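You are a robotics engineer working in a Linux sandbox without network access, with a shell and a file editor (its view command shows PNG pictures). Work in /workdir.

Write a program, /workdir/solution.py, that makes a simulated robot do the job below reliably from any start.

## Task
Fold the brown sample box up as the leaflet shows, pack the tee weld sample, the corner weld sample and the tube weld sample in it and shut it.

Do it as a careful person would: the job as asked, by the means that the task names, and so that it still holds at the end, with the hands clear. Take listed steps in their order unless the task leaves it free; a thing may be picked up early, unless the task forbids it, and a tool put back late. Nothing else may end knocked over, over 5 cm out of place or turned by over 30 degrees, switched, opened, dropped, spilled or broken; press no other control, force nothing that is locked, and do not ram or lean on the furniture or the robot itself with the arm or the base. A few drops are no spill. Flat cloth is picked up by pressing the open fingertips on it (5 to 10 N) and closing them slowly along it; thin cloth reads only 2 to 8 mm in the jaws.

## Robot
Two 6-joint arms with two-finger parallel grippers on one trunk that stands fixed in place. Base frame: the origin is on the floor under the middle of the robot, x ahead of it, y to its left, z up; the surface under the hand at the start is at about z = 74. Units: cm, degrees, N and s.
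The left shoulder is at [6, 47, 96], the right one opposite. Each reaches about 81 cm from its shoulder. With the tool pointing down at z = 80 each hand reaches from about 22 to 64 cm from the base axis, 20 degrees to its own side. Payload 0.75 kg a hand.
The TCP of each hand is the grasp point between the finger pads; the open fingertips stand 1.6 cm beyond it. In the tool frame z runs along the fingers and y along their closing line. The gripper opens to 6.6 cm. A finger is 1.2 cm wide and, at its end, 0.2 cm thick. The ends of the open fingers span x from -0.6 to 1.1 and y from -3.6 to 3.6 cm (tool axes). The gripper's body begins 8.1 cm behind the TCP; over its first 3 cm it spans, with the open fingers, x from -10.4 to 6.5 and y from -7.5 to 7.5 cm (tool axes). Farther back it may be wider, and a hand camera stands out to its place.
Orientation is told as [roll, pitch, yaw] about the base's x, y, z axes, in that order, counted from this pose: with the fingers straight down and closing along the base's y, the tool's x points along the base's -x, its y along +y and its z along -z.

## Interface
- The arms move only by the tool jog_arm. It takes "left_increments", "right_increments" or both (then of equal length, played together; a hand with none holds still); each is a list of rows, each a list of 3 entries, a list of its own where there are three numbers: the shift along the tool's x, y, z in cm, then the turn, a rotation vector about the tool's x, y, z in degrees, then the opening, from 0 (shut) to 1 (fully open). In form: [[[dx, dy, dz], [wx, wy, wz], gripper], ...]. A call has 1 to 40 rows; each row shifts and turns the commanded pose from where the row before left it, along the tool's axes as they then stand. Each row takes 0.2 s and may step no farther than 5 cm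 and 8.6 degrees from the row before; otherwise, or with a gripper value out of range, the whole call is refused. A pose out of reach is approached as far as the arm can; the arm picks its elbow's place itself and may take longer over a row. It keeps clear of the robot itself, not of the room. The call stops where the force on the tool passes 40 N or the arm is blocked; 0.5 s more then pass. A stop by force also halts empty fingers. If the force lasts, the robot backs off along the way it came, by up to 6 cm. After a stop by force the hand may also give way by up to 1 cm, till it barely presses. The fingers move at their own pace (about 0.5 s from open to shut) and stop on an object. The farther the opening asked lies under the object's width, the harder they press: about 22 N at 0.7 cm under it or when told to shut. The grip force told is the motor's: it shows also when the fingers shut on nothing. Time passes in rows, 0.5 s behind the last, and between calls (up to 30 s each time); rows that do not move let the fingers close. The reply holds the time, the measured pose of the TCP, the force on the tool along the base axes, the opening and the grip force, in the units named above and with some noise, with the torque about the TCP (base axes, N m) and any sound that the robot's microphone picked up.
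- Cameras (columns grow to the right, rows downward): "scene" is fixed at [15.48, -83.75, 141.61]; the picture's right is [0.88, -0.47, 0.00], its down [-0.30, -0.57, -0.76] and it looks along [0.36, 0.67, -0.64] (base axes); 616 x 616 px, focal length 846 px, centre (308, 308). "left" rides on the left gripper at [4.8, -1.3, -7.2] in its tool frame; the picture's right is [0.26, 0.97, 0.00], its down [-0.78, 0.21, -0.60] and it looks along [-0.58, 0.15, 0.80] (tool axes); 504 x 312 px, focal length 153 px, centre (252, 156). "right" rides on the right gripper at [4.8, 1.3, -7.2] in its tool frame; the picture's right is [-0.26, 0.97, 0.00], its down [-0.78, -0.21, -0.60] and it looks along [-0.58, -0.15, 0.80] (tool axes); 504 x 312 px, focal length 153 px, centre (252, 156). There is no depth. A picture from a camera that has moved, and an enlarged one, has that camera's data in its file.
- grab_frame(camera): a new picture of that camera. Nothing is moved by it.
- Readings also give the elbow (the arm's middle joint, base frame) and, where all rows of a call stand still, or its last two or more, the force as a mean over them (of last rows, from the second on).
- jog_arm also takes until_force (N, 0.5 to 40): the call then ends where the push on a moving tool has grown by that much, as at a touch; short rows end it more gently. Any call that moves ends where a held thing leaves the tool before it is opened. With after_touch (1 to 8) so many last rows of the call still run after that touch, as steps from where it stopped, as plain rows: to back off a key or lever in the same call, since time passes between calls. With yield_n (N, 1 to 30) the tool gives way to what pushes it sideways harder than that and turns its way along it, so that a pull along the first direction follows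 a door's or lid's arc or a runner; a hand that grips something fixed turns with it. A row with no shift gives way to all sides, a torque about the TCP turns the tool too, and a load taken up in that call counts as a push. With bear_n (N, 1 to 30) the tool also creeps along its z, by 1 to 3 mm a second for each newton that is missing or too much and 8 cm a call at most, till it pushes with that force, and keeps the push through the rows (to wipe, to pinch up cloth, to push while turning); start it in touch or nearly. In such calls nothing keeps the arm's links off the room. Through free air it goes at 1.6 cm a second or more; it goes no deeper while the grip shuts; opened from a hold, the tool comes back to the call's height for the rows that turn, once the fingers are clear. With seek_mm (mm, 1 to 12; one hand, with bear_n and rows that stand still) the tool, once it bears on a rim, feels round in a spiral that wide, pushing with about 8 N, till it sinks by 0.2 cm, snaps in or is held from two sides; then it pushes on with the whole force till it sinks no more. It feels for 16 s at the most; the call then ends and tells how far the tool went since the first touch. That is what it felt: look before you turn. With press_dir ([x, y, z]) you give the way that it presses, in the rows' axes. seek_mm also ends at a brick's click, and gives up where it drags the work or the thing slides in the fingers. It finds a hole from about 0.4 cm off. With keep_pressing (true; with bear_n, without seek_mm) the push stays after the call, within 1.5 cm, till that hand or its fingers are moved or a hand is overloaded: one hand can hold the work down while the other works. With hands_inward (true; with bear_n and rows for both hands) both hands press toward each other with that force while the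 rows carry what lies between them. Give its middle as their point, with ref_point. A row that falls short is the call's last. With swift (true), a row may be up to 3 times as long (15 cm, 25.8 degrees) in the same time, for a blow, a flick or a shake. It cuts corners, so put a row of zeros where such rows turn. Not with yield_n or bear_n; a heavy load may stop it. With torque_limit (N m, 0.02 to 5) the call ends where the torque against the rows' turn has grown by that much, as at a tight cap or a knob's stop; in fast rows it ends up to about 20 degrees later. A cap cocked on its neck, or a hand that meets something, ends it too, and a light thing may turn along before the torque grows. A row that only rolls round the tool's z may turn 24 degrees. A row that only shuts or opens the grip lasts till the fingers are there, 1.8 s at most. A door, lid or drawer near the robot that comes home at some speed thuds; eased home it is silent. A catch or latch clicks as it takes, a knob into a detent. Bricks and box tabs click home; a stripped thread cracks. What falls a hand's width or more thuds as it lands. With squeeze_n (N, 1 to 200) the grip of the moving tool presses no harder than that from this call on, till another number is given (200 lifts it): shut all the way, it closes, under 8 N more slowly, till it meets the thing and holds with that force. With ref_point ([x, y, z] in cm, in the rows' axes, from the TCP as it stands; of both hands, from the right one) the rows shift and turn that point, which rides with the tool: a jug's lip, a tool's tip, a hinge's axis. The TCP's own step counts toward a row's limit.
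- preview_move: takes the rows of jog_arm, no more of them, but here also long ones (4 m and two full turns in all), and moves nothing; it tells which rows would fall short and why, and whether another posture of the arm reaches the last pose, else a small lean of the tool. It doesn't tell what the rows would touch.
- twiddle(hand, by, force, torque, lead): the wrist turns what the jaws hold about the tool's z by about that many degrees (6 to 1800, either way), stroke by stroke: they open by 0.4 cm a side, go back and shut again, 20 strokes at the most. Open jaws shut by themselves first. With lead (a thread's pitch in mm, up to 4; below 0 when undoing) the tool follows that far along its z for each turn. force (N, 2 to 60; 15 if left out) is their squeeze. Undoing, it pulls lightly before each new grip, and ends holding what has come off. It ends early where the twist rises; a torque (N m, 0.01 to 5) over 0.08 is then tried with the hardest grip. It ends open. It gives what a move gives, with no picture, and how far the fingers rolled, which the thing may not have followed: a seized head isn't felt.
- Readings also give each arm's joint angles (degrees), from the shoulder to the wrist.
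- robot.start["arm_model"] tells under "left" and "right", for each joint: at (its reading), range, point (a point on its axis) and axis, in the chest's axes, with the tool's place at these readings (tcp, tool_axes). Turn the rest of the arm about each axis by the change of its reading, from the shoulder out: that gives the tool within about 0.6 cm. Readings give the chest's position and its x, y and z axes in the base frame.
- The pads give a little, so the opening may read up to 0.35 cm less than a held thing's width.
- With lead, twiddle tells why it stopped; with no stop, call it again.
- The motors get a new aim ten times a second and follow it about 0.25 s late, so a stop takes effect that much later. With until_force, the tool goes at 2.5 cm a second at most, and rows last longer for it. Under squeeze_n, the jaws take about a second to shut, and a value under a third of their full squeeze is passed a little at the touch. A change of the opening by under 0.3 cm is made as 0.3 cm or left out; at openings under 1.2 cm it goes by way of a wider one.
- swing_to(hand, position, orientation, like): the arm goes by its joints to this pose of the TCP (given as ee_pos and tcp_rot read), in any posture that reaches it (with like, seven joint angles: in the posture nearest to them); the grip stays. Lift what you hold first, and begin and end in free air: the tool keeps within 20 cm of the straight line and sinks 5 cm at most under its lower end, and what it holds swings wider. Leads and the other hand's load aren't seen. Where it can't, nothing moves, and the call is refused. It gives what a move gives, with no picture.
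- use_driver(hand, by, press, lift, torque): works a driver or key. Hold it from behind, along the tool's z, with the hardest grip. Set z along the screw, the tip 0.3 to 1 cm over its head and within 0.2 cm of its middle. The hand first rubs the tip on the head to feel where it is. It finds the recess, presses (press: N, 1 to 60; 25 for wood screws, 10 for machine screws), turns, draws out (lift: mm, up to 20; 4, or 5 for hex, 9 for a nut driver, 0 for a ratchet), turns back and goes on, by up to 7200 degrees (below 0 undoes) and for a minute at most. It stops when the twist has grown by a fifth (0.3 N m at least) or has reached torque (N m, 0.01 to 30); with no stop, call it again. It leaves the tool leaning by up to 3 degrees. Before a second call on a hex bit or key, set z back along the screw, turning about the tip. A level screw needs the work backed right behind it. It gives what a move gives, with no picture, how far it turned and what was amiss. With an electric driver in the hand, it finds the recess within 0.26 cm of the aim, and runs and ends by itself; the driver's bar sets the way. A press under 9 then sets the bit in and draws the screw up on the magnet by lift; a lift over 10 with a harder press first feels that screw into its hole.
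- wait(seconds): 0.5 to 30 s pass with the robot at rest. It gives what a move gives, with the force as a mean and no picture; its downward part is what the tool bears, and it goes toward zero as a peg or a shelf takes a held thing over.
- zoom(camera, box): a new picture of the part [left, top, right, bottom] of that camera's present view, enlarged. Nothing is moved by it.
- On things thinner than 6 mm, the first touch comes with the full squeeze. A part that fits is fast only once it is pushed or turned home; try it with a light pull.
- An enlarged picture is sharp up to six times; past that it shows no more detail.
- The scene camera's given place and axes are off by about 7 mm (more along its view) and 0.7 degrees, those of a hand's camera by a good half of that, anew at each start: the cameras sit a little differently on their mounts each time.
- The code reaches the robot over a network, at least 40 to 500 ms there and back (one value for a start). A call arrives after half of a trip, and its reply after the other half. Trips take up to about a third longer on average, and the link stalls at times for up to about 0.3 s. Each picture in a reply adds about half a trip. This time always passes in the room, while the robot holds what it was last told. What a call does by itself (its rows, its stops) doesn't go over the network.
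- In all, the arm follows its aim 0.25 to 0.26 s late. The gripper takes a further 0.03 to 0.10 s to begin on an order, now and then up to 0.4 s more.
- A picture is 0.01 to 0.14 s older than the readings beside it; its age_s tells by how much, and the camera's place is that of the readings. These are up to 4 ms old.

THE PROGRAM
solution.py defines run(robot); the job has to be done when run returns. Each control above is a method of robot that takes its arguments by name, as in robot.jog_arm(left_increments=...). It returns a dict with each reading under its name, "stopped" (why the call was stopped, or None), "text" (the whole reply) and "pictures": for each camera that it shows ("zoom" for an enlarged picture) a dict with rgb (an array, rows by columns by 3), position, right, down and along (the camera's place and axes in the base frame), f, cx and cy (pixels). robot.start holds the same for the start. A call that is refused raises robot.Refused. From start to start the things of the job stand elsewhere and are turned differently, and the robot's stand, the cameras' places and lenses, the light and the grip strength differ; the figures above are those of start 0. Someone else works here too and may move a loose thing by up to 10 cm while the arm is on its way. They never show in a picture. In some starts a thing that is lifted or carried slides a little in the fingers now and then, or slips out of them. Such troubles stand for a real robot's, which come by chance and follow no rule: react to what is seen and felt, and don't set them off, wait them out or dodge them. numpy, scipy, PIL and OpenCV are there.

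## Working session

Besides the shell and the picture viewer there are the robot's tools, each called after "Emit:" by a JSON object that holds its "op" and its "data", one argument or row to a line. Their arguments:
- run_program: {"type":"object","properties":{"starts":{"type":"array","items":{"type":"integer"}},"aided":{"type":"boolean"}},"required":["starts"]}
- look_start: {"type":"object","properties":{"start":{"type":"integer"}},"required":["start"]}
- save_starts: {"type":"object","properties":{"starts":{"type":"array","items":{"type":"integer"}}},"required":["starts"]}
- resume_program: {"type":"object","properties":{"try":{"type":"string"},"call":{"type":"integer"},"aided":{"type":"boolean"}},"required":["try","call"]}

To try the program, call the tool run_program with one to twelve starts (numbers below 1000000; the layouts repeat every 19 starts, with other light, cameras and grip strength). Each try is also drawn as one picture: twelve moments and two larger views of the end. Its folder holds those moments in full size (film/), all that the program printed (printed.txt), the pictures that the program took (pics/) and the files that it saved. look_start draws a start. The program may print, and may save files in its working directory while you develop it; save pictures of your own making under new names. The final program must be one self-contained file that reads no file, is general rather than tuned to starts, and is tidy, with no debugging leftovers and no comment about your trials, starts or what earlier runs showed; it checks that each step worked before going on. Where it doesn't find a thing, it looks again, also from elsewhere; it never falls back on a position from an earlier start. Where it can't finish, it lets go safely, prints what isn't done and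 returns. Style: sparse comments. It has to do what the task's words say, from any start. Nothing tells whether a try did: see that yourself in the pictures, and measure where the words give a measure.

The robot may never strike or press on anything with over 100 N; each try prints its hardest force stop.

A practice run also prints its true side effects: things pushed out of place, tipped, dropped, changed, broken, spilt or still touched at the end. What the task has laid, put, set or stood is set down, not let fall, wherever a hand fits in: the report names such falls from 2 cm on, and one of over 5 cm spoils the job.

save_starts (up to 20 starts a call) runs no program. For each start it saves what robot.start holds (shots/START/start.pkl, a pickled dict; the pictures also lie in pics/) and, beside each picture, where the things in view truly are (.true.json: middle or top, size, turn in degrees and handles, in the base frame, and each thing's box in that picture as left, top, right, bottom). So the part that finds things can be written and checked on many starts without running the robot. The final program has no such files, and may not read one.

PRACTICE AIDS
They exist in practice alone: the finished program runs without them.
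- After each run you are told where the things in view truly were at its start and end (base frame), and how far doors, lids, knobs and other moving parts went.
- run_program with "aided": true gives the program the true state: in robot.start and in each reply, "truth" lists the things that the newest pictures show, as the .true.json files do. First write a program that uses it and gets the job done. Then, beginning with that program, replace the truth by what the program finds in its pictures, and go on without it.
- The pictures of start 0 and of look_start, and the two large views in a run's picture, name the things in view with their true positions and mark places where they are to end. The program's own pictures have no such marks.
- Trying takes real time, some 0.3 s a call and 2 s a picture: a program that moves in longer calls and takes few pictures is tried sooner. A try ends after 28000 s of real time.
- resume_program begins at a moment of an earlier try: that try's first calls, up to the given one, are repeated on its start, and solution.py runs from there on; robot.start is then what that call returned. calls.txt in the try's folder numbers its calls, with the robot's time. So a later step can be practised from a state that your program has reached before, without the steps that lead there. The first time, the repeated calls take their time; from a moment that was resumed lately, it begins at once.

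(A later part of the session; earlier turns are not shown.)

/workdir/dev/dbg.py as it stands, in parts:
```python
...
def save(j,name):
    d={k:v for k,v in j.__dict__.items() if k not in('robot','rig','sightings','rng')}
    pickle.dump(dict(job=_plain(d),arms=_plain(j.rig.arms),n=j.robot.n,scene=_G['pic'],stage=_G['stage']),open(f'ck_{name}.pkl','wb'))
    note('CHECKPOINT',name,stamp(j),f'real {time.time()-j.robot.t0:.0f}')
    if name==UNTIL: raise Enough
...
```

Emit:
{"op": "run_program", "data": {
  "starts": [2013,2014,2015,2016,2017,2018,2019,2023,2027,2028,2031,2035]
}}

```text
start 2013: the program ran to its end; ended at 428 s after 257 calls; force stops 1, the hardest at 40 N; side effects: none; picture: runs/116_start2013/film.png
truly, at the start (base frame, cm): brown sample box middle [45.4, 10.1, 74.1], turned -32.0 degrees; tee weld sample middle [32.9, 24.7, 75.0], turned -150.0 degrees; brown sample box inside top [45.5, 10.3, 74.3], turned -32.0 degrees; corner weld sample middle [36.7, 33.1, 75.0], turned -38.0 degrees; tube weld sample middle [59.5, -7.3, 75.0], turned 172.0 degrees; brown sample box left lid wing middle [44.9, 28.2, 74.1], turned to 0.0 degrees (shut 90.0, open 0.0); brown sample box left back ear middle [40.1, 22.4, 74.1], turned to 0.0 degrees (shut 90.0, open 0.0); brown sample box left side middle [36.0, 16.1, 74.1], turned to 0.0 degrees (shut 90.0, open 0.0); brown sample box inner wall middle [38.9, -0.1, 74.1], turned to 0.0 degrees (shut 90.0, open 0.0); brown sample box wall top middle [40.1, 1.8, 74.1], turned to -0.0 degrees (shut 90.0, open 0.0); brown sample box left front ear middle [31.9, 9.5, 74.1], turned to -0.0 degrees (shut 90.0, open 0.0); brown sample box lid middle [53.3, 22.6, 74.1], turned to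 -0.0 degrees (shut 90.0, open 0.0); brown sample box front wall middle [41.3, 3.7, 74.1], turned to -0.0 degrees (shut 90.0, open 0.0); brown sample box back wall middle [49.5, 16.6, 74.1], turned to -0.0 degrees (shut 90.0, open 0.0); brown sample box lid flap middle [56.8, 28.2, 74.1], turned to 0.0 degrees (shut 90.0, open 0.0); brown sample box right front ear middle [50.7, -2.3, 74.1], turned to -0.0 degrees (shut 90.0, open 0.0)
truly, at the end (base frame, cm): brown sample box middle [39.6, -5.2, 74.2], turned -47.0 degrees; tee weld sample middle [28.1, 30.4, 75.0], turned -149.0 degrees; brown sample box inside top [39.7, -5.1, 74.3], turned -47.0 degrees; corner weld sample middle [36.7, 33.1, 75.0], turned -38.0 degrees; tube weld sample middle [60.4, -14.5, 75.0], turned 172.0 degrees; brown sample box right front ear middle [41.6, -18.0, 76.0], turned to -34.1 degrees (shut 90.0, open 0.0); brown sample box inner wall middle [30.7, -13.6, 74.1], turned to -0.0 degrees (shut 90.0, open 0.0); brown sample box wall top middle [32.4, -12.0, 74.1], turned to -0.0 degrees (shut 90.0, open 0.0); brown sample box front wall middle [34.0, -10.5, 74.1], turned to -0.4 degrees (shut 90.0, open 0.0); brown sample box left lid wing middle [43.5, 12.4, 74.2], turned to 0.7 degrees (shut 90.0, open 0.0); brown sample box right side middle [45.9, -11.9, 76.1], turned to 86.8 degrees (shut 90.0, open 0.0); brown sample box left front ear middle [30.9, -4.2, 76.1], turned to 83.4 degrees (shut 90.0, open 0.0); brown sample box left back ear middle [38.6, 3.4, 76.1], turned to 94.0 degrees (shut 90.0, open 0.0); brown sample box left side middle [33.3, 1.4, 76.1], turned to 90.2 degrees (shut 90.0, open 0.0); brown sample box right back ear middle [52.0, -7.9, 76.0], turned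 to -34.7 degrees (shut 90.0, open 0.0); brown sample box lid middle [50.3, 4.9, 74.2], turned to 0.1 degrees (shut 90.0, open 0.0)
truly, parts that move: brown sample box left lid wing turns from 90 (shut) to 0 (open) degrees: 0 at the start, 0 to 0.7 on the way, 0.7 at the end; brown sample box left back ear turns from 90 (shut) to 0 (open) degrees: 0 at the start, -72.5 to 172 on the way, 94 at the end; brown sample box left side turns from 90 (shut) to 0 (open) degrees: 0 at the start, 0 to 158.2 on the way, 90.2 at the end; brown sample box inner wall turns from 90 (shut) to 0 (open) degrees: 0 at the start, 0 to 0 on the way, -0 at the end; brown sample box wall top turns from 90 (shut) to 0 (open) degrees: -0 at the start, -0 to -0 on the way, -0 at the end; brown sample box left front ear turns from 90 (shut) to 0 (open) degrees: -0 at the start, -72.5 to 166.2 on the way, 83.4 at the end; brown sample box lid turns from 90 (shut) to 0 (open) degrees: -0 at the start, -0.2 to 0.5 on the way, 0.1 at the end; brown sample box front wall turns from 90 (shut) to 0 (open) degrees: -0 at the start, -0.4 to 0.2 on the way, -0.4 at the end
Trouble in trying to bring the box within reach: a hand was stopped: stopped in row 1 (right hand): the force on the tool passed its limit at 40 N (the readings are from after the stop); the commanded pose is now the measured one.
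Trouble in trying to fold an ear in: a hand was stopped: out of reach.
Gave up: could not fold an ear in. Not done: folding the sides and ears, locking the front wall, raising the back wall, folding the wings and the flap, packing the samples, shutting the lid.

start 2014: the program ran to its end; ended at 1110 s after 619 calls; force stops 0; side effects: none; picture: runs/116_start2014/film.png
truly, at the start (base frame, cm): brown sample box middle [51.7, -21.9, 74.1], turned 146.0 degrees; tee weld sample middle [28.5, -13.5, 75.0], turned 110.0 degrees; brown sample box inside top [51.6, -22.1, 74.3], turned 146.0 degrees; corner weld sample middle [38.0, 8.0, 75.0], turned 0.0 degrees; tube weld sample middle [26.1, -36.3, 75.0], turned -33.0 degrees; brown sample box lid flap middle [39.8, -39.7, 74.1], turned to 0.0 degrees (shut 90.0, open 0.0); brown sample box right front ear middle [46.8, -9.3, 74.1], turned to -0.0 degrees (shut 90.0, open 0.0); brown sample box lid middle [43.5, -34.1, 74.1], turned to -0.0 degrees (shut 90.0, open 0.0); brown sample box left lid wing middle [51.7, -40.0, 74.1], turned to 0.0 degrees (shut 90.0, open 0.0); brown sample box right side middle [42.5, -15.7, 74.1], turned to 0.0 degrees (shut 90.0, open 0.0); brown sample box right lid wing middle [35.0, -28.7, 74.1], turned to 0.0 degrees (shut 90.0, open 0.0); brown sample box back wall middle [47.4, -28.3, 74.1], turned to -0.0 degrees (shut 90.0, open 0.0); brown sample box right back ear middle [38.3, -22.0, 74.1], turned to 0.0 degrees (shut 90.0, open 0.0); brown sample box left back ear middle [56.7, -34.4, 74.1], turned to 0.0 degrees (shut 90.0, open 0.0); brown sample box wall top middle [57.2, -13.7, 74.1], turned to -0.0 degrees (shut 90.0, open 0.0);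 brown sample box inner wall middle [58.5, -11.8, 74.1], turned to 0.0 degrees (shut 90.0, open 0.0)
truly, at the end (base frame, cm): brown sample box inside top [33.9, -1.9, 74.3], turned -30.0 degrees; brown sample box wall top middle [31.2, -6.7, 78.1], turned to 80.9 degrees (shut 90.0, open 0.0); brown sample box front wall middle [31.0, -7.0, 76.1], turned to 89.3 degrees (shut 90.0, open 0.0); brown sample box inner wall middle [31.4, -6.3, 76.2], turned to 97.9 degrees (shut 90.0, open 0.0); brown sample box right side middle [41.8, -6.5, 76.1], turned to 89.8 degrees (shut 90.0, open 0.0); brown sample box left side middle [25.9, 2.5, 76.1], turned to 91.1 degrees (shut 90.0, open 0.0); brown sample box lid middle [34.1, -1.4, 77.8], turned to 96.1 degrees (shut 90.0, open 0.0); brown sample box back wall middle [36.6, 3.0, 76.1], turned to 87.1 degrees (shut 90.0, open 0.0)
truly, parts that move: brown sample box lid flap turns from 90 (shut) to 0 (open) degrees: 0 at the start, 0 to 116.8 on the way, 83.3 at the end; brown sample box right front ear turns from 90 (shut) to 0 (open) degrees: -0 at the start, -26.9 to 164.1 on the way, 89.5 at the end; brown sample box lid turns from 90 (shut) to 0 (open) degrees: -0 at the start, -2 to 96.1 on the way, 96.1 at the end; brown sample box left lid wing turns from 90 (shut) to 0 (open) degrees: 0 at the start, 0 to 168.7 on the way, 96.2 at the end; brown sample box right side turns from 90 (shut) to 0 (open) degrees: 0 at the start, 0 to 145.7 on the way, 89.8 at the end; brown sample box right lid wing turns from 90 (shut) to 0 (open) degrees: 0 at the start, 0 to 172 on the way, 98.4 at the end; brown sample box back wall turns from 90 (shut) to 0 (open) degrees: -0 at the start, -1 to 91.1 on the way, 87.1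 at the end; brown sample box right back ear turns from 90 (shut) to 0 (open) degrees: 0 at the start, -26.9 to 172 on the way, 100.1 at the end
Trouble in trying to fold an ear in: a hand was stopped: out of reach.

start 2015: the program ran to its end; ended at 743 s after 460 calls; force stops 0; side effects: none; picture: runs/116_start2015/film.png
truly, at the start (base frame, cm): brown sample box middle [37.8, 7.5, 74.1], turned -41.0 degrees; tee weld sample middle [42.0, 33.8, 75.0], turned -104.0 degrees; brown sample box inside top [37.9, 7.7, 74.3], turned -41.0 degrees; corner weld sample middle [32.4, 24.4, 75.0], turned 0.0 degrees; tube weld sample middle [49.0, -17.0, 75.0], turned 41.0 degrees; brown sample box right front ear middle [41.1, -5.6, 74.1], turned to -0.0 degrees (shut 90.0, open 0.0); brown sample box inner wall middle [29.8, -1.6, 74.1], turned to 0.0 degrees (shut 90.0, open 0.0); brown sample box wall top middle [31.3, 0.1, 74.1], turned to -0.0 degrees (shut 90.0, open 0.0); brown sample box front wall middle [32.8, 1.8, 74.1], turned to -0.0 degrees (shut 90.0, open 0.0); brown sample box right side middle [46.2, 0.2, 74.1], turned to 0.0 degrees (shut 90.0, open 0.0); brown sample box left lid wing middle [40.0, 25.5, 74.1], turned to 0.0 degrees (shut 90.0, open 0.0); brown sample box left front ear middle [24.3, 9.0, 74.1], turned to -0.0 degrees (shut 90.0, open 0.0); brown sample box left back ear middle [34.4, 20.5, 74.1], turned to 0.0 degrees (shut 90.0, open 0.0); brown sample box right back ear middle [51.1, 5.9, 74.1], turned to 0.0 degrees (shut 90.0, open 0.0); brown sample box back wall middle [42.8, 13.3, 74.1], turned to -0.0 degrees (shut 90.0, open 0.0); brown sample box left side middle [29.4, 14.8, 74.1],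 turned to 0.0 degrees (shut 90.0, open 0.0)
truly, at the end (base frame, cm): brown sample box inside top [32.8, -0.1, 74.3], turned -38.0 degrees; brown sample box wall top middle [29.4, -4.4, 78.1], turned to 78.9 degrees (shut 90.0, open 0.0); brown sample box left lid wing middle [26.3, 5.4, 76.3], turned to 96.8 degrees (shut 90.0, open 0.0); brown sample box front wall middle [29.2, -4.7, 76.1], turned to 89.4 degrees (shut 90.0, open 0.0); brown sample box left side middle [25.5, 5.4, 76.1], turned to 91.6 degrees (shut 90.0, open 0.0); brown sample box inner wall middle [29.6, -4.1, 76.3], turned to 99.8 degrees (shut 90.0, open 0.0); brown sample box lid flap middle [29.9, -3.8, 75.9], turned to 83.2 degrees (shut 90.0, open 0.0); brown sample box right side middle [39.9, -5.9, 76.1], turned to 89.8 degrees (shut 90.0, open 0.0); brown sample box back wall middle [36.2, 4.3, 76.1], turned to 87.2 degrees (shut 90.0, open 0.0); brown sample box lid middle [33.1, 0.3, 77.7], turned to 96.2 degrees (shut 90.0, open 0.0); sample box leaflet middle [61.2, 42.3, 87.3], turned -31.0 degrees
truly, parts that move: brown sample box right front ear turns from 90 (shut) to 0 (open) degrees: -0 at the start, -28.5 to 167.9 on the way, 89.5 at the end; brown sample box inner wall turns from 90 (shut) to 0 (open) degrees: 0 at the start, 0 to 110.4 on the way, 99.8 at the end; brown sample box wall top turns from 90 (shut) to 0 (open) degrees: -0 at the start, -0 to 98.3 on the way, 78.9 at the end; brown sample box front wall turns from 90 (shut) to 0 (open) degrees: -0 at the start, -0 to 91.6 on the way, 89.4 at the end; brown sample box right side turns from 90 (shut) to 0 (open) degrees: 0 at the start, 0 to 146.9 on the way, 89.8 at the end; brown sample box left lid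 wing turns from 90 (shut) to 0 (open) degrees: 0 at the start, 0 to 171.9 on the way, 96.8 at the end; brown sample box left front ear turns from 90 (shut) to 0 (open) degrees: -0 at the start, -69.4 to 161.3 on the way, 89.5 at the end; brown sample box left back ear turns from 90 (shut) to 0 (open) degrees: 0 at the start, -69.4 to 172 on the way, 98.7 at the end

start 2016: the program ran to its end; ended at 861 s after 476 calls; force stops 0; side effects: none; picture: runs/116_start2016/film.png
truly, at the start (base frame, cm): brown sample box middle [44.5, -2.5, 74.1], turned -20.0 degrees; tee weld sample middle [24.0, 7.6, 75.0], turned 24.0 degrees; brown sample box inside top [44.5, -2.3, 74.3], turned -20.0 degrees; corner weld sample middle [35.1, 26.5, 75.0], turned 74.0 degrees; tube weld sample middle [64.9, -13.8, 75.0], turned -152.0 degrees; brown sample box left front ear middle [31.4, -6.1, 74.1], turned to -0.0 degrees (shut 90.0, open 0.0); brown sample box inner wall middle [40.4, -14.0, 74.1], turned to 0.0 degrees (shut 90.0, open 0.0); brown sample box wall top middle [41.1, -11.8, 74.1], turned to -0.0 degrees (shut 90.0, open 0.0); brown sample box front wall middle [41.9, -9.7, 74.1], turned to -0.0 degrees (shut 90.0, open 0.0); brown sample box left side middle [34.0, 1.2, 74.1], turned to 0.0 degrees (shut 90.0, open 0.0); brown sample box left lid wing middle [40.0, 15.0, 74.1], turned to 0.0 degrees (shut 90.0, open 0.0); brown sample box lid flap middle [51.6, 17.7, 74.1], turned to 0.0 degrees (shut 90.0, open 0.0); brown sample box right front ear middle [52.3, -13.5, 74.1], turned to -0.0 degrees (shut 90.0, open 0.0); brown sample box lid middle [49.4, 11.4, 74.1], turned to -0.0 degrees (shut 90.0, open 0.0); brown sample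 box left back ear middle [36.5, 8.3, 74.1], turned to 0.0 degrees (shut 90.0, open 0.0); brown sample box back wall middle [47.0, 4.7, 74.1], turned to -0.0 degrees (shut 90.0, open 0.0)
truly, at the end (base frame, cm): brown sample box inside top [32.3, -1.0, 74.3], turned -36.0 degrees; brown sample box wall top middle [29.0, -5.5, 78.1], turned to 79.7 degrees (shut 90.0, open 0.0); brown sample box front wall middle [28.8, -5.8, 76.1], turned to 89.3 degrees (shut 90.0, open 0.0); brown sample box inner wall middle [29.3, -5.2, 76.3], turned to 99.1 degrees (shut 90.0, open 0.0); brown sample box lid flap middle [29.5, -4.8, 76.7], turned to 86.9 degrees (shut 90.0, open 0.0); brown sample box left lid wing middle [25.6, 4.2, 76.7], turned to 96.5 degrees (shut 90.0, open 0.0); brown sample box right side middle [39.5, -6.6, 76.1], turned to 91.0 degrees (shut 90.0, open 0.0); brown sample box right lid wing middle [39.3, -5.9, 76.7], turned to 97.6 degrees (shut 90.0, open 0.0); brown sample box left side middle [24.9, 4.2, 76.1], turned to 91.5 degrees (shut 90.0, open 0.0); brown sample box back wall middle [35.6, 3.5, 76.1], turned to 86.9 degrees (shut 90.0, open 0.0); brown sample box lid middle [32.6, -0.6, 78.1], turned to 92.3 degrees (shut 90.0, open 0.0); sample box leaflet middle [69.6, 31.3, 87.3], turned -41.0 degrees
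truly, parts that move: brown sample box left front ear turns from 90 (shut) to 0 (open) degrees: -0 at the start, -66.5 to 160.7 on the way, 89.5 at the end; brown sample box inner wall turns from 90 (shut) to 0 (open) degrees: 0 at the start, 0 to 110 on the way, 99.1 at the end; brown sample box wall top turns from 90 (shut) to 0 (open) degrees: -0 at the start, -0 to 98.1 on the way, 79.7 at the end; brown sample box front wall turns from 90 (shut) to 0 (open) degrees: -0 at the start, -0.2 to 91.5 on the way, 89.3 at the end; brown sample box left side turns from 90 (shut) to 0 (open) degrees: 0 at the start, 0 to 156.6 on the way, 91.5 at the end; brown sample box left lid wing turns from 90 (shut) to 0 (open) degrees: 0 at the start, 0 to 171.5 on the way, 96.5 at the end; brown sample box lid flap turns from 90 (shut) to 0 (open) degrees: 0 at the start, 0 to 124.6 on the way, 86.9 at the end; brown sample box right front ear turns from 90 (shut) to 0 (open) degrees: -0 at the start, -70 to 163.7 on the way, 89.5 at the end

start 2017: the program ran to its end; ended at 1012 s after 473 calls; force stops 0; side effects: none; picture: runs/116_start2017/film.png
truly, at the start (base frame, cm): brown sample box middle [37.2, 5.8, 74.1], turned -56.0 degrees; tee weld sample middle [22.3, 22.8, 75.0], turned -1.0 degrees; brown sample box inside top [37.3, 5.9, 74.3], turned -56.0 degrees; corner weld sample middle [27.9, 33.6, 75.0], turned 73.0 degrees; tube weld sample middle [55.1, -1.7, 75.0], turned -70.0 degrees; brown sample box inner wall middle [27.1, -1.0, 74.1], turned to 0.0 degrees (shut 90.0, open 0.0); brown sample box wall top middle [29.0, 0.3, 74.1], turned to -0.0 degrees (shut 90.0, open 0.0); brown sample box front wall middle [30.9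, 1.6, 74.1], turned to -0.0 degrees (shut 90.0, open 0.0); brown sample box right front ear middle [37.0, -7.7, 74.1], turned to -0.0 degrees (shut 90.0, open 0.0); brown sample box left front ear middle [24.5, 10.7, 74.1], turned to -0.0 degrees (shut 90.0, open 0.0); brown sample box right side middle [43.4, -3.3, 74.1], turned to 0.0 degrees (shut 90.0, open 0.0); brown sample box left lid wing middle [43.9, 22.6, 74.1], turned to 0.0 degrees (shut 90.0, open 0.0); brown sample box left side middle [30.9, 15.0, 74.1], turned to 0.0 degrees (shut 90.0, open 0.0); brown sample box left back ear middle [37.2, 19.3, 74.1], turned to 0.0 degrees (shut 90.0, open 0.0); brown sample box back wall middle [43.5, 10.1, 74.1], turned to -0.0 degrees (shut 90.0, open 0.0); brown sample box right back ear middle [49.6, 0.9, 74.1], turned to 0.0 degrees (shut 90.0, open 0.0)
truly, at the end (base frame, cm): brown sample box inside top [34.1, -3.0, 74.3], turned -31.0 degrees; brown sample box wall top middle [31.2, -7.7, 78.1], turned to 79.8 degrees (shut 90.0, open 0.0); brown sample box front wall middle [31.1, -8.0, 76.1], turned to 89.3 degrees (shut 90.0, open 0.0); brown sample box inner wall middle [31.4, -7.4, 76.3], turned to 99.0 degrees (shut 90.0, open 0.0); brown sample box lid flap middle [31.7, -7.0, 75.9], turned to 82.8 degrees (shut 90.0, open 0.0); brown sample box right side middle [41.8, -7.8, 76.1], turned to 90.5 degrees (shut 90.0, open 0.0); brown sample box lid middle [34.3, -2.5, 77.7], turned to 96.6 degrees (shut 90.0, open 0.0); brown sample box left side middle [26.1, 1.5, 76.1], turned to 91.6 degrees (shut 90.0, open 0.0); brown sample box back wall middle [36.9, 1.8, 76.1], turned to 87.1 degrees (shut 90.0, open 0.0); sample box leaflet middle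 [68.7, 26.6, 87.3], turned -48.0 degrees
truly, parts that move: brown sample box inner wall turns from 90 (shut) to 0 (open) degrees: 0 at the start, 0 to 110.2 on the way, 99 at the end; brown sample box wall top turns from 90 (shut) to 0 (open) degrees: -0 at the start, -0 to 98.3 on the way, 79.8 at the end; brown sample box front wall turns from 90 (shut) to 0 (open) degrees: -0 at the start, -0.2 to 91.5 on the way, 89.3 at the end; brown sample box right front ear turns from 90 (shut) to 0 (open) degrees: -0 at the start, -61.9 to 166.5 on the way, 89.5 at the end; brown sample box left front ear turns from 90 (shut) to 0 (open) degrees: -0 at the start, -69.7 to 160.8 on the way, 89.5 at the end; brown sample box right side turns from 90 (shut) to 0 (open) degrees: 0 at the start, 0 to 154.9 on the way, 90.5 at the end; brown sample box left lid wing turns from 90 (shut) to 0 (open) degrees: 0 at the start, 0 to 172 on the way, 98.6 at the end; brown sample box left side turns from 90 (shut) to 0 (open) degrees: 0 at the start, 0 to 158.1 on the way, 91.6 at the end

start 2018: the program ran to its end; ended at 987 s after 518 calls; force stops 0; side effects: none; picture: runs/116_start2018/film.png
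truly, at the start (base frame, cm): brown sample box middle [45.5, 8.6, 74.1], turned 157.0 degrees; tee weld sample middle [31.3, 31.0, 75.0], turned 63.0 degrees; brown sample box inside top [45.4, 8.5, 74.3], turned 157.0 degrees; corner weld sample middle [28.4, 18.1, 75.0], turned 101.0 degrees; tube weld sample middle [48.2, -16.7, 75.0], turned -86.0 degrees; brown sample box lid flap middle [37.1, -11.1, 74.1], turned to 0.0 degrees (shut 90.0, open 0.0); sample box leaflet middle [58.8, 41.5, 87.3], turned -24.0 degrees; brown sample box lid middle [39.7, -4.9, 74.1], turned to -0.0 degrees (shut 90.0, open 0.0); brown sample box right lid wing middle [30.3, -1.2, 74.1], turned to 0.0 degrees (shut 90.0, open 0.0); brown sample box back wall middle [42.5, 1.6, 74.1], turned to -0.0 degrees (shut 90.0, open 0.0); brown sample box right back ear middle [32.3, 6.0, 74.1], turned to 0.0 degrees (shut 90.0, open 0.0); brown sample box left lid wing middle [48.9, -9.1, 74.1], turned to 0.0 degrees (shut 90.0, open 0.0); brown sample box left back ear middle [52.7, -2.7, 74.1], turned to 0.0 degrees (shut 90.0, open 0.0); brown sample box inner wall middle [50.3, 19.8, 74.1], turned to 0.0 degrees (shut 90.0, open 0.0); brown sample box right side middle [35.3, 13.0, 74.1], turned to 0.0 degrees (shut 90.0, open 0.0); brown sample box right front ear middle [38.3, 20.1, 74.1], turned to -0.0 degrees (shut 90.0, open 0.0)
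truly, at the end (base frame, cm): brown sample box inside top [34.0, -1.2, 74.3], turned -32.0 degrees; brown sample box wall top middle [31.1, -5.9, 78.1], turned to 79.9 degrees (shut 90.0, open 0.0); brown sample box front wall middle [31.0, -6.1, 76.1], turned to 89.3 degrees (shut 90.0, open 0.0); brown sample box inner wall middle [31.3, -5.5, 76.3], turned to 98.9 degrees (shut 90.0, open 0.0); brown sample box lid flap middle [31.6, -5.2, 75.9], turned to 83.2 degrees (shut 90.0, open 0.0); brown sample box left lid wing middle [27.0, 3.6, 76.3], turned to 97.5 degrees (shut 90.0, open 0.0); brown sample box left side middle [26.2, 3.5, 76.1], turned to 91.6 degrees (shut 90.0, open 0.0); sample box leaflet middle [58.8, 41.5, 87.3], turned -24.0 degrees; brown sample box back wall middle [37.0, 3.6, 76.1], turned to 87.1 degrees (shut 90.0, open 0.0); brown sample box right side middle [41.7, -6.1, 76.1], turned to 89.8 degrees (shut 90.0, open 0.0); brown sample box lid middle [34.3, -0.7, 77.8], turned to 96.2 degrees (shut 90.0, open 0.0)
truly, parts that move: brown sample box lid flap turns from 90 (shut) to 0 (open) degrees: 0 at the start, 0 to 108.5 on the way, 83.2 at the end; brown sample box lid turns from 90 (shut) to 0 (open) degrees: -0 at the start, -2.9 to 96.2 on the way, 96.2 at the end; brown sample box right lid wing turns from 90 (shut) to 0 (open) degrees: 0 at the start, 0 to 170.3 on the way, 97.7 at the end; brown sample box back wall turns from 90 (shut) to 0 (open) degrees: -0 at the start, -2 to 91.2 on the way, 87.1 at the end; brown sample box right back ear turns from 90 (shut) to 0 (open) degrees: 0 at the start, -28.1 to 172 on the way, 101.5 at the end; brown sample box left lid wing turns from 90 (shut) to 0 (open) degrees: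 0 at the start, 0 to 171.7 on the way, 97.5 at the end; brown sample box left back ear turns from 90 (shut) to 0 (open) degrees: 0 at the start, -72.1 to 172 on the way, 101.4 at the end; brown sample box inner wall turns from 90 (shut) to 0 (open) degrees: 0 at the start, 0 to 110.4 on the way, 98.9 at the end
Trouble in trying to put the corner sample aside: a hand was stopped: stopped in row 1 (left hand): the held thing left the tool; the commanded pose is now the measured one.

start 2019: the program ran to its end; ended at 730 s after 447 calls; force stops 0; side effects: none; picture: runs/116_start2019/film.png
truly, at the start (base frame, cm): brown sample box middle [47.7, 6.0, 74.1], turned -35.0 degrees; tee weld sample middle [26.8, 12.8, 75.0], turned -14.0 degrees; brown sample box inside top [47.8, 6.2, 74.3], turned -35.0 degrees; corner weld sample middle [32.5, 22.8, 75.0], turned 52.0 degrees; tube weld sample middle [54.0, -20.3, 75.0], turned -80.0 degrees; brown sample box inner wall middle [40.8, -4.0, 74.1], turned to 0.0 degrees (shut 90.0, open 0.0); brown sample box wall top middle [42.1, -2.1, 74.1], turned to -0.0 degrees (shut 90.0, open 0.0); brown sample box front wall middle [43.4, -0.2, 74.1], turned to -0.0 degrees (shut 90.0, open 0.0); brown sample box left front ear middle [34.2, 6.0, 74.1], turned to -0.0 degrees (shut 90.0, open 0.0); brown sample box right front ear middle [52.4, -6.7, 74.1], turned to -0.0 degrees (shut 90.0, open 0.0); brown sample box left side middle [38.6, 12.4, 74.1], turned to 0.0 degrees (shut 90.0, open 0.0); brown sample box left back ear middle [42.9, 18.6, 74.1], turned to 0.0 degrees (shut 90.0, open 0.0); brown sample box right side middle [56.8, -0.3, 74.1], turned to 0.0 degrees (shut 90.0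, open 0.0); brown sample box left lid wing middle [48.0, 24.1, 74.1], turned to 0.0 degrees (shut 90.0, open 0.0); brown sample box back wall middle [52.1, 12.3, 74.1], turned to -0.0 degrees (shut 90.0, open 0.0); brown sample box right back ear middle [61.1, 5.9, 74.1], turned to 0.0 degrees (shut 90.0, open 0.0)
truly, at the end (base frame, cm): brown sample box inside top [35.0, -3.1, 74.3], turned -37.0 degrees; brown sample box wall top middle [31.7, -7.5, 78.1], turned to 80.8 degrees (shut 90.0, open 0.0); brown sample box front wall middle [31.5, -7.8, 76.1], turned to 89.3 degrees (shut 90.0, open 0.0); brown sample box inner wall middle [31.9, -7.2, 76.2], turned to 98.0 degrees (shut 90.0, open 0.0); brown sample box lid flap middle [32.2, -6.8, 75.9], turned to 83.0 degrees (shut 90.0, open 0.0); brown sample box right side middle [42.2, -8.8, 76.1], turned to 90.0 degrees (shut 90.0, open 0.0); brown sample box lid middle [35.3, -2.7, 77.7], turned to 96.4 degrees (shut 90.0, open 0.0); brown sample box left side middle [27.6, 2.3, 76.1], turned to 91.2 degrees (shut 90.0, open 0.0); brown sample box back wall middle [38.4, 1.4, 76.1], turned to 87.2 degrees (shut 90.0, open 0.0); sample box leaflet middle [70.8, 33.1, 87.3], turned -47.0 degrees
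truly, parts that move: brown sample box inner wall turns from 90 (shut) to 0 (open) degrees: 0 at the start, 0 to 110.3 on the way, 98 at the end; brown sample box wall top turns from 90 (shut) to 0 (open) degrees: -0 at the start, -0 to 98.5 on the way, 80.8 at the end; brown sample box front wall turns from 90 (shut) to 0 (open) degrees: -0 at the start, -0 to 91.5 on the way, 89.3 at the end; brown sample box left front ear turns from 90 (shut) to 0 (open) degrees: -0 at the start, -69.9 to 168.5 on the way, 89.5 at the end; brown sample box right front ear turns from 90 (shut) to 0 (open) degrees: -0 at the start, -59.9 to 162.9 on the way, 89.5 at the end; brown sample box left side turns from 90 (shut) to 0 (open) degrees: 0 at the start, 0 to 158.2 on the way, 91.2 at the end; brown sample box left back ear turns from 90 (shut) to 0 (open) degrees: 0 at the start, -69.9 to 172 on the way, 95.1 at the end; brown sample box right side turns from 90 (shut) to 0 (open) degrees: 0 at the start, 0 to 155.4 on the way, 90 at the end

start 2023: the program ran to its end; ended at 114 s after 89 calls; force stops 0; side effects: none; picture: runs/116_start2023/film.png
truly, at the start (base frame, cm): brown sample box middle [44.8, -20.1, 74.1], turned 95.0 degrees; tee weld sample middle [27.0, -5.0, 75.0], turned 18.0 degrees; brown sample box inside top [44.6, -20.1, 74.3], turned 95.0 degrees; corner weld sample middle [36.0, 11.4, 75.0], turned -135.0 degrees; tube weld sample middle [27.6, -45.2, 75.0], turned -143.0 degrees; brown sample box left lid wing middle [30.7, -31.4, 74.1], turned to 0.0 degrees (shut 90.0, open 0.0); brown sample box left back ear middle [38.2, -31.8, 74.1], turned to 0.0 degrees (shut 90.0, open 0.0); brown sample box lid middle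 [30.1, -21.4, 74.1], turned to -0.0 degrees (shut 90.0, open 0.0); brown sample box left side middle [45.7, -31.2, 74.1], turned to 0.0 degrees (shut 90.0, open 0.0); brown sample box back wall middle [37.2, -20.8, 74.1], turned to -0.0 degrees (shut 90.0, open 0.0); brown sample box lid flap middle [23.5, -21.9, 74.1], turned to 0.0 degrees (shut 90.0, open 0.0); brown sample box right lid wing middle [29.0, -11.3, 74.1], turned to 0.0 degrees (shut 90.0, open 0.0); brown sample box right back ear middle [36.3, -9.7, 74.1], turned to 0.0 degrees (shut 90.0, open 0.0); brown sample box left front ear middle [53.4, -30.5, 74.1], turned to -0.0 degrees (shut 90.0, open 0.0); brown sample box right side middle [43.9, -9.0, 74.1], turned to 0.0 degrees (shut 90.0, open 0.0); brown sample box front wall middle [52.4, -19.5, 74.1], turned to -0.0 degrees (shut 90.0, open 0.0)
truly, at the end (base frame, cm): brown sample box middle [44.8, -20.1, 74.1], turned 95.0 degrees; tee weld sample middle [27.0, -5.0, 75.0], turned 18.0 degrees; brown sample box inside top [44.6, -20.1, 74.3], turned 95.0 degrees; corner weld sample middle [36.0, 11.4, 75.0], turned -135.0 degrees; tube weld sample middle [27.6, -45.2, 75.0], turned -143.0 degrees; brown sample box left lid wing middle [30.7, -31.4, 74.1], turned to 0.0 degrees (shut 90.0, open 0.0); brown sample box left back ear middle [38.2, -31.8, 74.1], turned to 0.0 degrees (shut 90.0, open 0.0); brown sample box lid middle [30.1, -21.4, 74.1], turned to -0.0 degrees (shut 90.0, open 0.0); brown sample box lid flap middle [23.5, -21.9, 74.1], turned to 0.0 degrees (shut 90.0, open 0.0); brown sample box back wall middle [37.2, -20.8, 74.1], turned to -0.0 degrees (shut 90.0, open 0.0); brown sample box left side middle [45.7,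 -31.2, 74.1], turned to 0.0 degrees (shut 90.0, open 0.0); brown sample box right lid wing middle [29.0, -11.3, 74.1], turned to 0.0 degrees (shut 90.0, open 0.0); brown sample box right back ear middle [36.3, -9.7, 74.1], turned to 0.0 degrees (shut 90.0, open 0.0); brown sample box left front ear middle [53.4, -30.5, 74.1], turned to -0.0 degrees (shut 90.0, open 0.0); brown sample box front wall middle [52.4, -19.5, 74.1], turned to -0.0 degrees (shut 90.0, open 0.0); brown sample box right side middle [43.9, -9.0, 74.1], turned to 0.0 degrees (shut 90.0, open 0.0)
truly, parts that move: brown sample box left lid wing turns from 90 (shut) to 0 (open) degrees: 0 at the start, 0 to 0 on the way, 0 at the end; brown sample box left back ear turns from 90 (shut) to 0 (open) degrees: 0 at the start, 0 to 0 on the way, 0 at the end; brown sample box lid turns from 90 (shut) to 0 (open) degrees: -0 at the start, -0 to -0 on the way, -0 at the end; brown sample box left side turns from 90 (shut) to 0 (open) degrees: 0 at the start, 0 to 0 on the way, 0 at the end; brown sample box back wall turns from 90 (shut) to 0 (open) degrees: -0 at the start, -0 to -0 on the way, -0 at the end; brown sample box lid flap turns from 90 (shut) to 0 (open) degrees: 0 at the start, 0 to 0 on the way, 0 at the end; brown sample box right lid wing turns from 90 (shut) to 0 (open) degrees: 0 at the start, 0 to 0 on the way, 0 at the end; brown sample box right back ear turns from 90 (shut) to 0 (open) degrees: 0 at the start, 0 to 0 on the way, 0 at the end
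Gave up: could not get a steady look at the blank. Not done: finding the things, folding the sides and ears, locking the front wall, raising the back wall, folding the wings and the flap, packing the samples, shutting the lid.

start 2027: the program ran to its end; ended at 910 s after 543 calls; force stops 1, the hardest at 40 N; side effects: none; picture: runs/116_start2027/film.png
truly, at the start (base frame, cm): brown sample box middle [37.6, -10.2, 74.1], turned -102.0 degrees; tee weld sample middle [37.4, 15.7, 75.0], turned -55.0 degrees; brown sample box inside top [37.8, -10.3, 74.3], turned -102.0 degrees; corner weld sample middle [51.5, 9.7, 75.0], turned 161.0 degrees; tube weld sample middle [38.7, -29.1, 75.0], turned -5.0 degrees; brown sample box right back ear middle [42.6, -22.7, 74.1], turned to 0.0 degrees (shut 90.0, open 0.0); brown sample box left front ear middle [32.4, 2.2, 74.1], turned to -0.0 degrees (shut 90.0, open 0.0); brown sample box right lid wing middle [50.1, -23.3, 74.1], turned to 0.0 degrees (shut 90.0, open 0.0); brown sample box right side middle [35.2, -21.1, 74.1], turned to 0.0 degrees (shut 90.0, open 0.0); brown sample box left side middle [40.0, 0.6, 74.1], turned to 0.0 degrees (shut 90.0, open 0.0); brown sample box inner wall middle [25.7, -7.7, 74.1], turned to -0.0 degrees (shut 90.0, open 0.0); brown sample box wall top middle [27.9, -8.1, 74.1], turned to -0.0 degrees (shut 90.0, open 0.0); brown sample box front wall middle [30.2, -8.6, 74.1], turned to -0.0 degrees (shut 90.0, open 0.0); brown sample box right front ear middle [27.7, -19.4, 74.1], turned to -0.0 degrees (shut 90.0, open 0.0); brown sample box back wall middle [45.1, -11.9, 74.1], turned to -0.0 degrees (shut 90.0, open 0.0); brown sample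 box lid middle [52.0, -13.4, 74.1], turned to -0.0 degrees (shut 90.0, open 0.0)
truly, at the end (base frame, cm): brown sample box inside top [31.9, 0.6, 74.3], turned -34.0 degrees; brown sample box left side middle [24.3, 5.5, 76.1], turned to 91.5 degrees (shut 90.0, open 0.0); brown sample box wall top middle [28.9, -4.0, 78.1], turned to 78.9 degrees (shut 90.0, open 0.0); brown sample box back wall middle [35.1, 5.2, 76.1], turned to 86.9 degrees (shut 90.0, open 0.0); brown sample box front wall middle [28.7, -4.3, 76.1], turned to 89.4 degrees (shut 90.0, open 0.0); brown sample box inner wall middle [29.1, -3.7, 76.3], turned to 99.8 degrees (shut 90.0, open 0.0); brown sample box right side middle [39.4, -4.6, 76.1], turned to 89.9 degrees (shut 90.0, open 0.0); brown sample box lid middle [32.2, 1.0, 77.9], turned to 94.9 degrees (shut 90.0, open 0.0)
truly, parts that move: brown sample box right back ear turns from 90 (shut) to 0 (open) degrees: 0 at the start, -23.4 to 172 on the way, 94 at the end; brown sample box left front ear turns from 90 (shut) to 0 (open) degrees: -0 at the start, -63.4 to 167.7 on the way, 89.5 at the end; brown sample box right lid wing turns from 90 (shut) to 0 (open) degrees: 0 at the start, 0 to 170.4 on the way, 96.6 at the end; brown sample box right side turns from 90 (shut) to 0 (open) degrees: 0 at the start, 0 to 144.4 on the way, 89.9 at the end; brown sample box left side turns from 90 (shut) to 0 (open) degrees: 0 at the start, 0 to 155.7 on the way, 91.5 at the end; brown sample box inner wall turns from 90 (shut) to 0 (open) degrees: -0 at the start, -0 to 110.5 on the way, 99.8 at the end; brown sample box wall top turns from 90 (shut) to 0 (open) degrees: -0 at the start, -0 to 94.5 on the way, 78.9 at the end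; brown sample box front wall turns from 90 (shut) to 0 (open) degrees: -0 at the start, -0.3 to 91.6 on the way, 89.4 at the end
Trouble in trying to fold a side up: a hand was stopped: stopped in row 6 (right hand): the force on the tool passed its limit at 40 N (the readings are from after the stop); the commanded pose is now the measured one.

start 2028: the program ran to its end; ended at 830 s after 510 calls; force stops 0; side effects: none; picture: runs/116_start2028/film.png
truly, at the start (base frame, cm): brown sample box middle [39.4, -1.7, 74.1], turned 58.0 degrees; tee weld sample middle [52.8, 22.2, 75.0], turned 81.0 degrees; brown sample box inside top [39.3, -1.6, 74.3], turned 58.0 degrees; corner weld sample middle [34.3, 20.8, 75.0], turned 90.0 degrees; tube weld sample middle [44.7, -22.8, 75.0], turned 49.0 degrees; brown sample box right lid wing middle [32.0, 14.7, 74.1], turned to 0.0 degrees (shut 90.0, open 0.0); brown sample box right back ear middle [38.8, 11.7, 74.1], turned to 0.0 degrees (shut 90.0, open 0.0); brown sample box left side middle [33.6, -11.2, 74.1], turned to 0.0 degrees (shut 90.0, open 0.0); brown sample box lid middle [26.9, 6.0, 74.1], turned to -0.0 degrees (shut 90.0, open 0.0); brown sample box left back ear middle [27.2, -7.2, 74.1], turned to 0.0 degrees (shut 90.0, open 0.0); brown sample box left front ear middle [40.2, -15.2, 74.1], turned to 0.0 degrees (shut 90.0, open 0.0); brown sample box back wall middle [32.9, 2.3, 74.1], turned to -0.0 degrees (shut 90.0, open 0.0); brown sample box lid flap middle [21.2, 9.5, 74.1], turned to -0.0 degrees (shut 90.0, open 0.0); brown sample box right side middle [45.3, 7.7, 74.1], turned to 0.0 degrees (shut 90.0, open 0.0); brown sample box front wall middle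 [45.9, -5.7, 74.1], turned to -0.0 degrees (shut 90.0, open 0.0); brown sample box left lid wing middle [21.4, -2.5, 74.1], turned to 0.0 degrees (shut 90.0, open 0.0)
truly, at the end (base frame, cm): brown sample box inside top [33.9, -3.5, 74.3], turned -36.0 degrees; brown sample box wall top middle [30.7, -7.9, 78.1], turned to 80.0 degrees (shut 90.0, open 0.0); brown sample box front wall middle [30.5, -8.2, 76.1], turned to 89.3 degrees (shut 90.0, open 0.0); brown sample box inner wall middle [30.9, -7.6, 76.3], turned to 98.8 degrees (shut 90.0, open 0.0); brown sample box right side middle [41.2, -9.0, 76.1], turned to 89.8 degrees (shut 90.0, open 0.0); brown sample box right lid wing middle [41.1, -8.2, 76.3], turned to 97.2 degrees (shut 90.0, open 0.0); brown sample box lid middle [34.3, -3.1, 77.7], turned to 96.6 degrees (shut 90.0, open 0.0); brown sample box left side middle [26.5, 1.8, 76.1], turned to 90.0 degrees (shut 90.0, open 0.0); brown sample box back wall middle [37.2, 1.0, 76.1], turned to 87.1 degrees (shut 90.0, open 0.0)
truly, parts that move: brown sample box right lid wing turns from 90 (shut) to 0 (open) degrees: 0 at the start, 0 to 172 on the way, 97.2 at the end; brown sample box right back ear turns from 90 (shut) to 0 (open) degrees: 0 at the start, -27.9 to 172 on the way, 96.1 at the end; brown sample box left side turns from 90 (shut) to 0 (open) degrees: 0 at the start, 0 to 155.9 on the way, 90 at the end; brown sample box lid turns from 90 (shut) to 0 (open) degrees: -0 at the start, -5.2 to 96.6 on the way, 96.6 at the end; brown sample box left back ear turns from 90 (shut) to 0 (open) degrees: 0 at the start, -65.7 to 172 on the way, 96.9 at the end; brown sample box left front ear turns from 90 (shut) to 0 (open) degrees: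 0 at the start, -65.7 to 164 on the way, 89.5 at the end; brown sample box back wall turns from 90 (shut) to 0 (open) degrees: -0 at the start, -1 to 91 on the way, 87.1 at the end; brown sample box lid flap turns from 90 (shut) to 0 (open) degrees: -0 at the start, -0 to 112.5 on the way, 82.8 at the end

start 2031: the program ran to its end; ended at 804 s after 471 calls; force stops 0; side effects: none; picture: runs/116_start2031/film.png
truly, at the start (base frame, cm): brown sample box middle [41.0, 4.3, 74.1], turned -63.0 degrees; tee weld sample middle [35.3, 31.4, 75.0], turned -142.0 degrees; brown sample box inside top [41.2, 4.4, 74.3], turned -63.0 degrees; corner weld sample middle [29.1, 25.3, 75.0], turned -23.0 degrees; tube weld sample middle [61.0, -7.0, 75.0], turned 22.0 degrees; brown sample box inner wall middle [30.2, -1.2, 74.1], turned to 0.0 degrees (shut 90.0, open 0.0); brown sample box wall top middle [32.2, -0.2, 74.1], turned to -0.0 degrees (shut 90.0, open 0.0); brown sample box front wall middle [34.2, 0.9, 74.1], turned to -0.0 degrees (shut 90.0, open 0.0); brown sample box left front ear middle [29.1, 10.7, 74.1], turned to -0.0 degrees (shut 90.0, open 0.0); brown sample box right front ear middle [39.2, -9.1, 74.1], turned to -0.0 degrees (shut 90.0, open 0.0); brown sample box left back ear middle [42.7, 17.6, 74.1], turned to 0.0 degrees (shut 90.0, open 0.0); sample box leaflet middle [57.4, 48.3, 87.3], turned -51.0 degrees; brown sample box left side middle [36.0, 14.2, 74.1], turned to 0.0 degrees (shut 90.0, open 0.0); brown sample box left lid wing middle [49.8, 20.1, 74.1], turned to 0.0 degrees (shut 90.0, open 0.0); brown sample box right side middle [46.1, -5.6, 74.1], turned to 0.0 degrees (shut 90.0, open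 0.0); brown sample box back wall middle [47.8, 7.8, 74.1], turned to -0.0 degrees (shut 90.0, open 0.0)
truly, at the end (base frame, cm): brown sample box inside top [35.3, -1.4, 74.3], turned -31.0 degrees; brown sample box wall top middle [32.5, -6.2, 78.1], turned to 80.7 degrees (shut 90.0, open 0.0); brown sample box front wall middle [32.4, -6.5, 76.1], turned to 89.3 degrees (shut 90.0, open 0.0); brown sample box inner wall middle [32.7, -5.9, 76.2], turned to 98.1 degrees (shut 90.0, open 0.0); brown sample box lid flap middle [33.0, -5.5, 75.9], turned to 82.8 degrees (shut 90.0, open 0.0); brown sample box right side middle [43.1, -6.2, 76.1], turned to 91.4 degrees (shut 90.0, open 0.0); brown sample box left side middle [27.4, 3.0, 76.1], turned to 91.3 degrees (shut 90.0, open 0.0); brown sample box right lid wing middle [42.9, -5.5, 76.3], turned to 96.6 degrees (shut 90.0, open 0.0); sample box leaflet middle [57.4, 48.3, 87.3], turned -51.0 degrees; brown sample box lid middle [35.6, -1.0, 77.7], turned to 96.6 degrees (shut 90.0, open 0.0); brown sample box back wall middle [38.2, 3.4, 76.1], turned to 87.1 degrees (shut 90.0, open 0.0)
truly, parts that move: brown sample box inner wall turns from 90 (shut) to 0 (open) degrees: 0 at the start, 0 to 108 on the way, 98.1 at the end; brown sample box wall top turns from 90 (shut) to 0 (open) degrees: -0 at the start, -0 to 97.2 on the way, 80.7 at the end; brown sample box front wall turns from 90 (shut) to 0 (open) degrees: -0 at the start, -0 to 91 on the way, 89.3 at the end; brown sample box left front ear turns from 90 (shut) to 0 (open) degrees: -0 at the start, -71.7 to 168.6 on the way, 89.5 at the end; brown sample box right front ear turns from 90 (shut) to 0 (open) degrees: -0 at the start,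 -72.9 to 163.7 on the way, 89.5 at the end; brown sample box left back ear turns from 90 (shut) to 0 (open) degrees: 0 at the start, -71.7 to 172 on the way, 100.5 at the end; brown sample box left side turns from 90 (shut) to 0 (open) degrees: 0 at the start, 0 to 158.3 on the way, 91.3 at the end; brown sample box left lid wing turns from 90 (shut) to 0 (open) degrees: 0 at the start, 0 to 171.8 on the way, 97.7 at the end
Trouble in trying to fold an ear in: a hand was stopped: out of reach.
Trouble in trying to fold an ear in: a hand was stopped: out of reach.

start 2035: the program ran to its end; ended at 873 s after 451 calls; force stops 0; side effects: none; picture: runs/116_start2035/film.png
truly, at the start (base frame, cm): brown sample box middle [44.4, -2.5, 74.1], turned -20.0 degrees; tee weld sample middle [24.0, 7.6, 75.0], turned 24.0 degrees; brown sample box inside top [44.5, -2.4, 74.3], turned -20.0 degrees; corner weld sample middle [35.1, 26.5, 75.0], turned 74.0 degrees; tube weld sample middle [64.9, -13.8, 75.0], turned -152.0 degrees; brown sample box left front ear middle [31.4, -6.1, 74.1], turned to -0.0 degrees (shut 90.0, open 0.0); brown sample box left side middle [34.0, 1.2, 74.1], turned to 0.0 degrees (shut 90.0, open 0.0); brown sample box inner wall middle [40.4, -14.0, 74.1], turned to 0.0 degrees (shut 90.0, open 0.0); brown sample box wall top middle [41.1, -11.9, 74.1], turned to -0.0 degrees (shut 90.0, open 0.0); brown sample box front wall middle [41.9, -9.7, 74.1], turned to -0.0 degrees (shut 90.0, open 0.0); brown sample box left lid wing middle [40.0, 15.0, 74.1], turned to 0.0 degrees (shut 90.0, open 0.0); brown sample box left back ear middle [36.5, 8.3, 74.1], turned to 0.0 degrees (shut 90.0, open 0.0); brown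 sample box back wall middle [47.0, 4.7, 74.1], turned to -0.0 degrees (shut 90.0, open 0.0); brown sample box lid middle [49.4, 11.4, 74.1], turned to -0.0 degrees (shut 90.0, open 0.0); brown sample box right front ear middle [52.3, -13.5, 74.1], turned to -0.0 degrees (shut 90.0, open 0.0); brown sample box lid flap middle [51.6, 17.6, 74.1], turned to 0.0 degrees (shut 90.0, open 0.0)
truly, at the end (base frame, cm): brown sample box inside top [32.3, -0.9, 74.3], turned -34.0 degrees; brown sample box wall top middle [29.2, -5.4, 78.1], turned to 80.1 degrees (shut 90.0, open 0.0); brown sample box front wall middle [29.0, -5.7, 76.1], turned to 89.3 degrees (shut 90.0, open 0.0); brown sample box inner wall middle [29.4, -5.1, 76.3], turned to 98.7 degrees (shut 90.0, open 0.0); brown sample box lid flap middle [29.6, -4.8, 76.3], turned to 85.4 degrees (shut 90.0, open 0.0); brown sample box left lid wing middle [25.4, 4.2, 76.6], turned to 97.6 degrees (shut 90.0, open 0.0); brown sample box right side middle [39.8, -6.2, 76.1], turned to 89.7 degrees (shut 90.0, open 0.0); brown sample box left side middle [24.6, 4.1, 76.1], turned to 90.3 degrees (shut 90.0, open 0.0); brown sample box right lid wing middle [39.5, -5.4, 76.6], turned to 97.2 degrees (shut 90.0, open 0.0); brown sample box back wall middle [35.4, 3.8, 76.1], turned to 87.0 degrees (shut 90.0, open 0.0); brown sample box lid middle [32.6, -0.4, 78.0], turned to 94.0 degrees (shut 90.0, open 0.0); sample box leaflet middle [69.6, 31.3, 87.3], turned -41.0 degrees
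truly, parts that move: brown sample box left front ear turns from 90 (shut) to 0 (open) degrees: -0 at the start, -69.1 to 167.2 on the way, 89.5 at the end; brown sample box left side turns from 90 (shut) to 0 (open) degrees: 0 at the start, 0 to 158.1 on the way, 90.3 at the end; brown sample box inner wall turns from 90 (shut) to 0 (open) degrees: 0 at the start, 0 to 110.4 on the way, 98.7 at the end; brown sample box wall top turns from 90 (shut) to 0 (open) degrees: -0 at the start, -0 to 98.3 on the way, 80.1 at the end; brown sample box front wall turns from 90 (shut) to 0 (open) degrees: -0 at the start, -0 to 91.8 on the way, 89.3 at the end; brown sample box left lid wing turns from 90 (shut) to 0 (open) degrees: 0 at the start, 0 to 171.4 on the way, 97.6 at the end; brown sample box left back ear turns from 90 (shut) to 0 (open) degrees: 0 at the start, -69 to 172.1 on the way, 93.7 at the end; brown sample box back wall turns from 90 (shut) to 0 (open) degrees: -0 at the start, -0.7 to 90.8 on the way, 87 at the end
```

```bash
cd /workdir && ls runs/116_start2023/pics | grep png | tr '\n' ' '; python3 - <<'EOF'
import glob
from PIL import Image,ImageDraw
fs=sorted(glob.glob('/workdir/runs/116_start2023/pics/*.png'),key=lambda f:int(f.split('/')[-1].split('_')[0]))[:16]
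W=Image.new('RGB',(4*380,4*240)); D=ImageDraw.Draw(W)
for i,f in enumerate(fs):
    im=Image.open(f).convert('RGB'); im.thumbnail((380,240)); W.paste(im,((i%4)*380,(i//4)*240)); D.text(((i%4)*380+3,(i//4)*240+2),f.split('/')[-1],fill=(255,255,0))
W.save('/tmp/m.png')
EOF
cat dev/lib.py | head -60
```

```text
000_left.png 000_right.png 000_scene.png 001_scene.png 003_left.png 005_left.png 008_left.png 010_left.png 013_right.png 015_right.png 017_right.png 020_right.png 022_scene.png 023_scene.png 024_left.png 025_right.png 026_scene.png 028_left.png 030_left.png 033_left.png 035_left.png 038_right.png 040_right.png 043_right.png 045_right.png 048_scene.png 049_scene.png 050_left.png 051_right.png 052_scene.png 054_left.png 057_left.png 059_left.png 061_left.png 064_right.png 066_right.png 068_right.png 071_right.png 074_scene.png 075_scene.png 076_left.png 077_right.png 078_scene.png 080_left.png 083_left.png 085_left.png 087_left.png 090_right.png 092_right.png 094_right.png 097_right.png 100_scene.png 101_scene.png 102_left.png 103_right.png import sys,os,glob,pickle,json
def note(*a): print(*a)
for _f in sorted(glob.glob('/workdir/src/*.py')): exec(compile(open(_f).read().replace('angle > 155','angle > 955'),_f,'exec'))
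np.set_printoptions(precision=2,suppress=True,linewidth=200)
def start(n): return pickle.load(open(f'/workdir/shots/{n}/start.pkl','rb'))
def newest(): return max(glob.glob('/workdir/runs/*'),key=os.path.getmtime)
import time
def truth_of(n):
    t=json.load(open(f'/workdir/shots/{n}/pics/000_scene.true.json'))['things']
    for k in ('left','right'): t+=json.load(open(f'/workdir/shots/{n}/pics/000_{k}.true.json'))['things']
    return {x['name'].replace('brown sample box ','').replace('brown sample box','box'):x for x in t}
def draw(v,box,k=1):
    im=cv2.resize(v.rgb.astype(np.uint8),None,fx=k,fy=k,interpolation=cv2.INTER_CUBIC)
    i,f,uv,n,_=v.outline(box.frames()); off,ok=v.edges(uv,n,2)
    for u,o,g in zip(uv,off,ok): cv2.circle(im,(int(u[0]*k),int(u[1]*k)),1,(0,255,0) if g and abs(o)<1.2 else (255,0,0),-1)
    return im
def sheet(ims,cols,w=None,path='/tmp/m.png'):
    if w: ims=[cv2.resize(i,(w,int(i.shape[0]*w/i.shape[1])),interpolation=cv2.INTER_AREA) for i in ims]
    H=max(i.shape[0] for i in ims);W=max(i.shape[1] for i in ims); out=np.zeros((H*((len(ims)+cols-1)//cols),W*cols,3),np.uint8)
    for k,i in enumerate(ims): out[k//cols*H:k//cols*H+i.shape[0],k%cols*W:k%cols*W+i.shape[1]]=i
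    cv2.imwrite(path,out[...,::-1])
```

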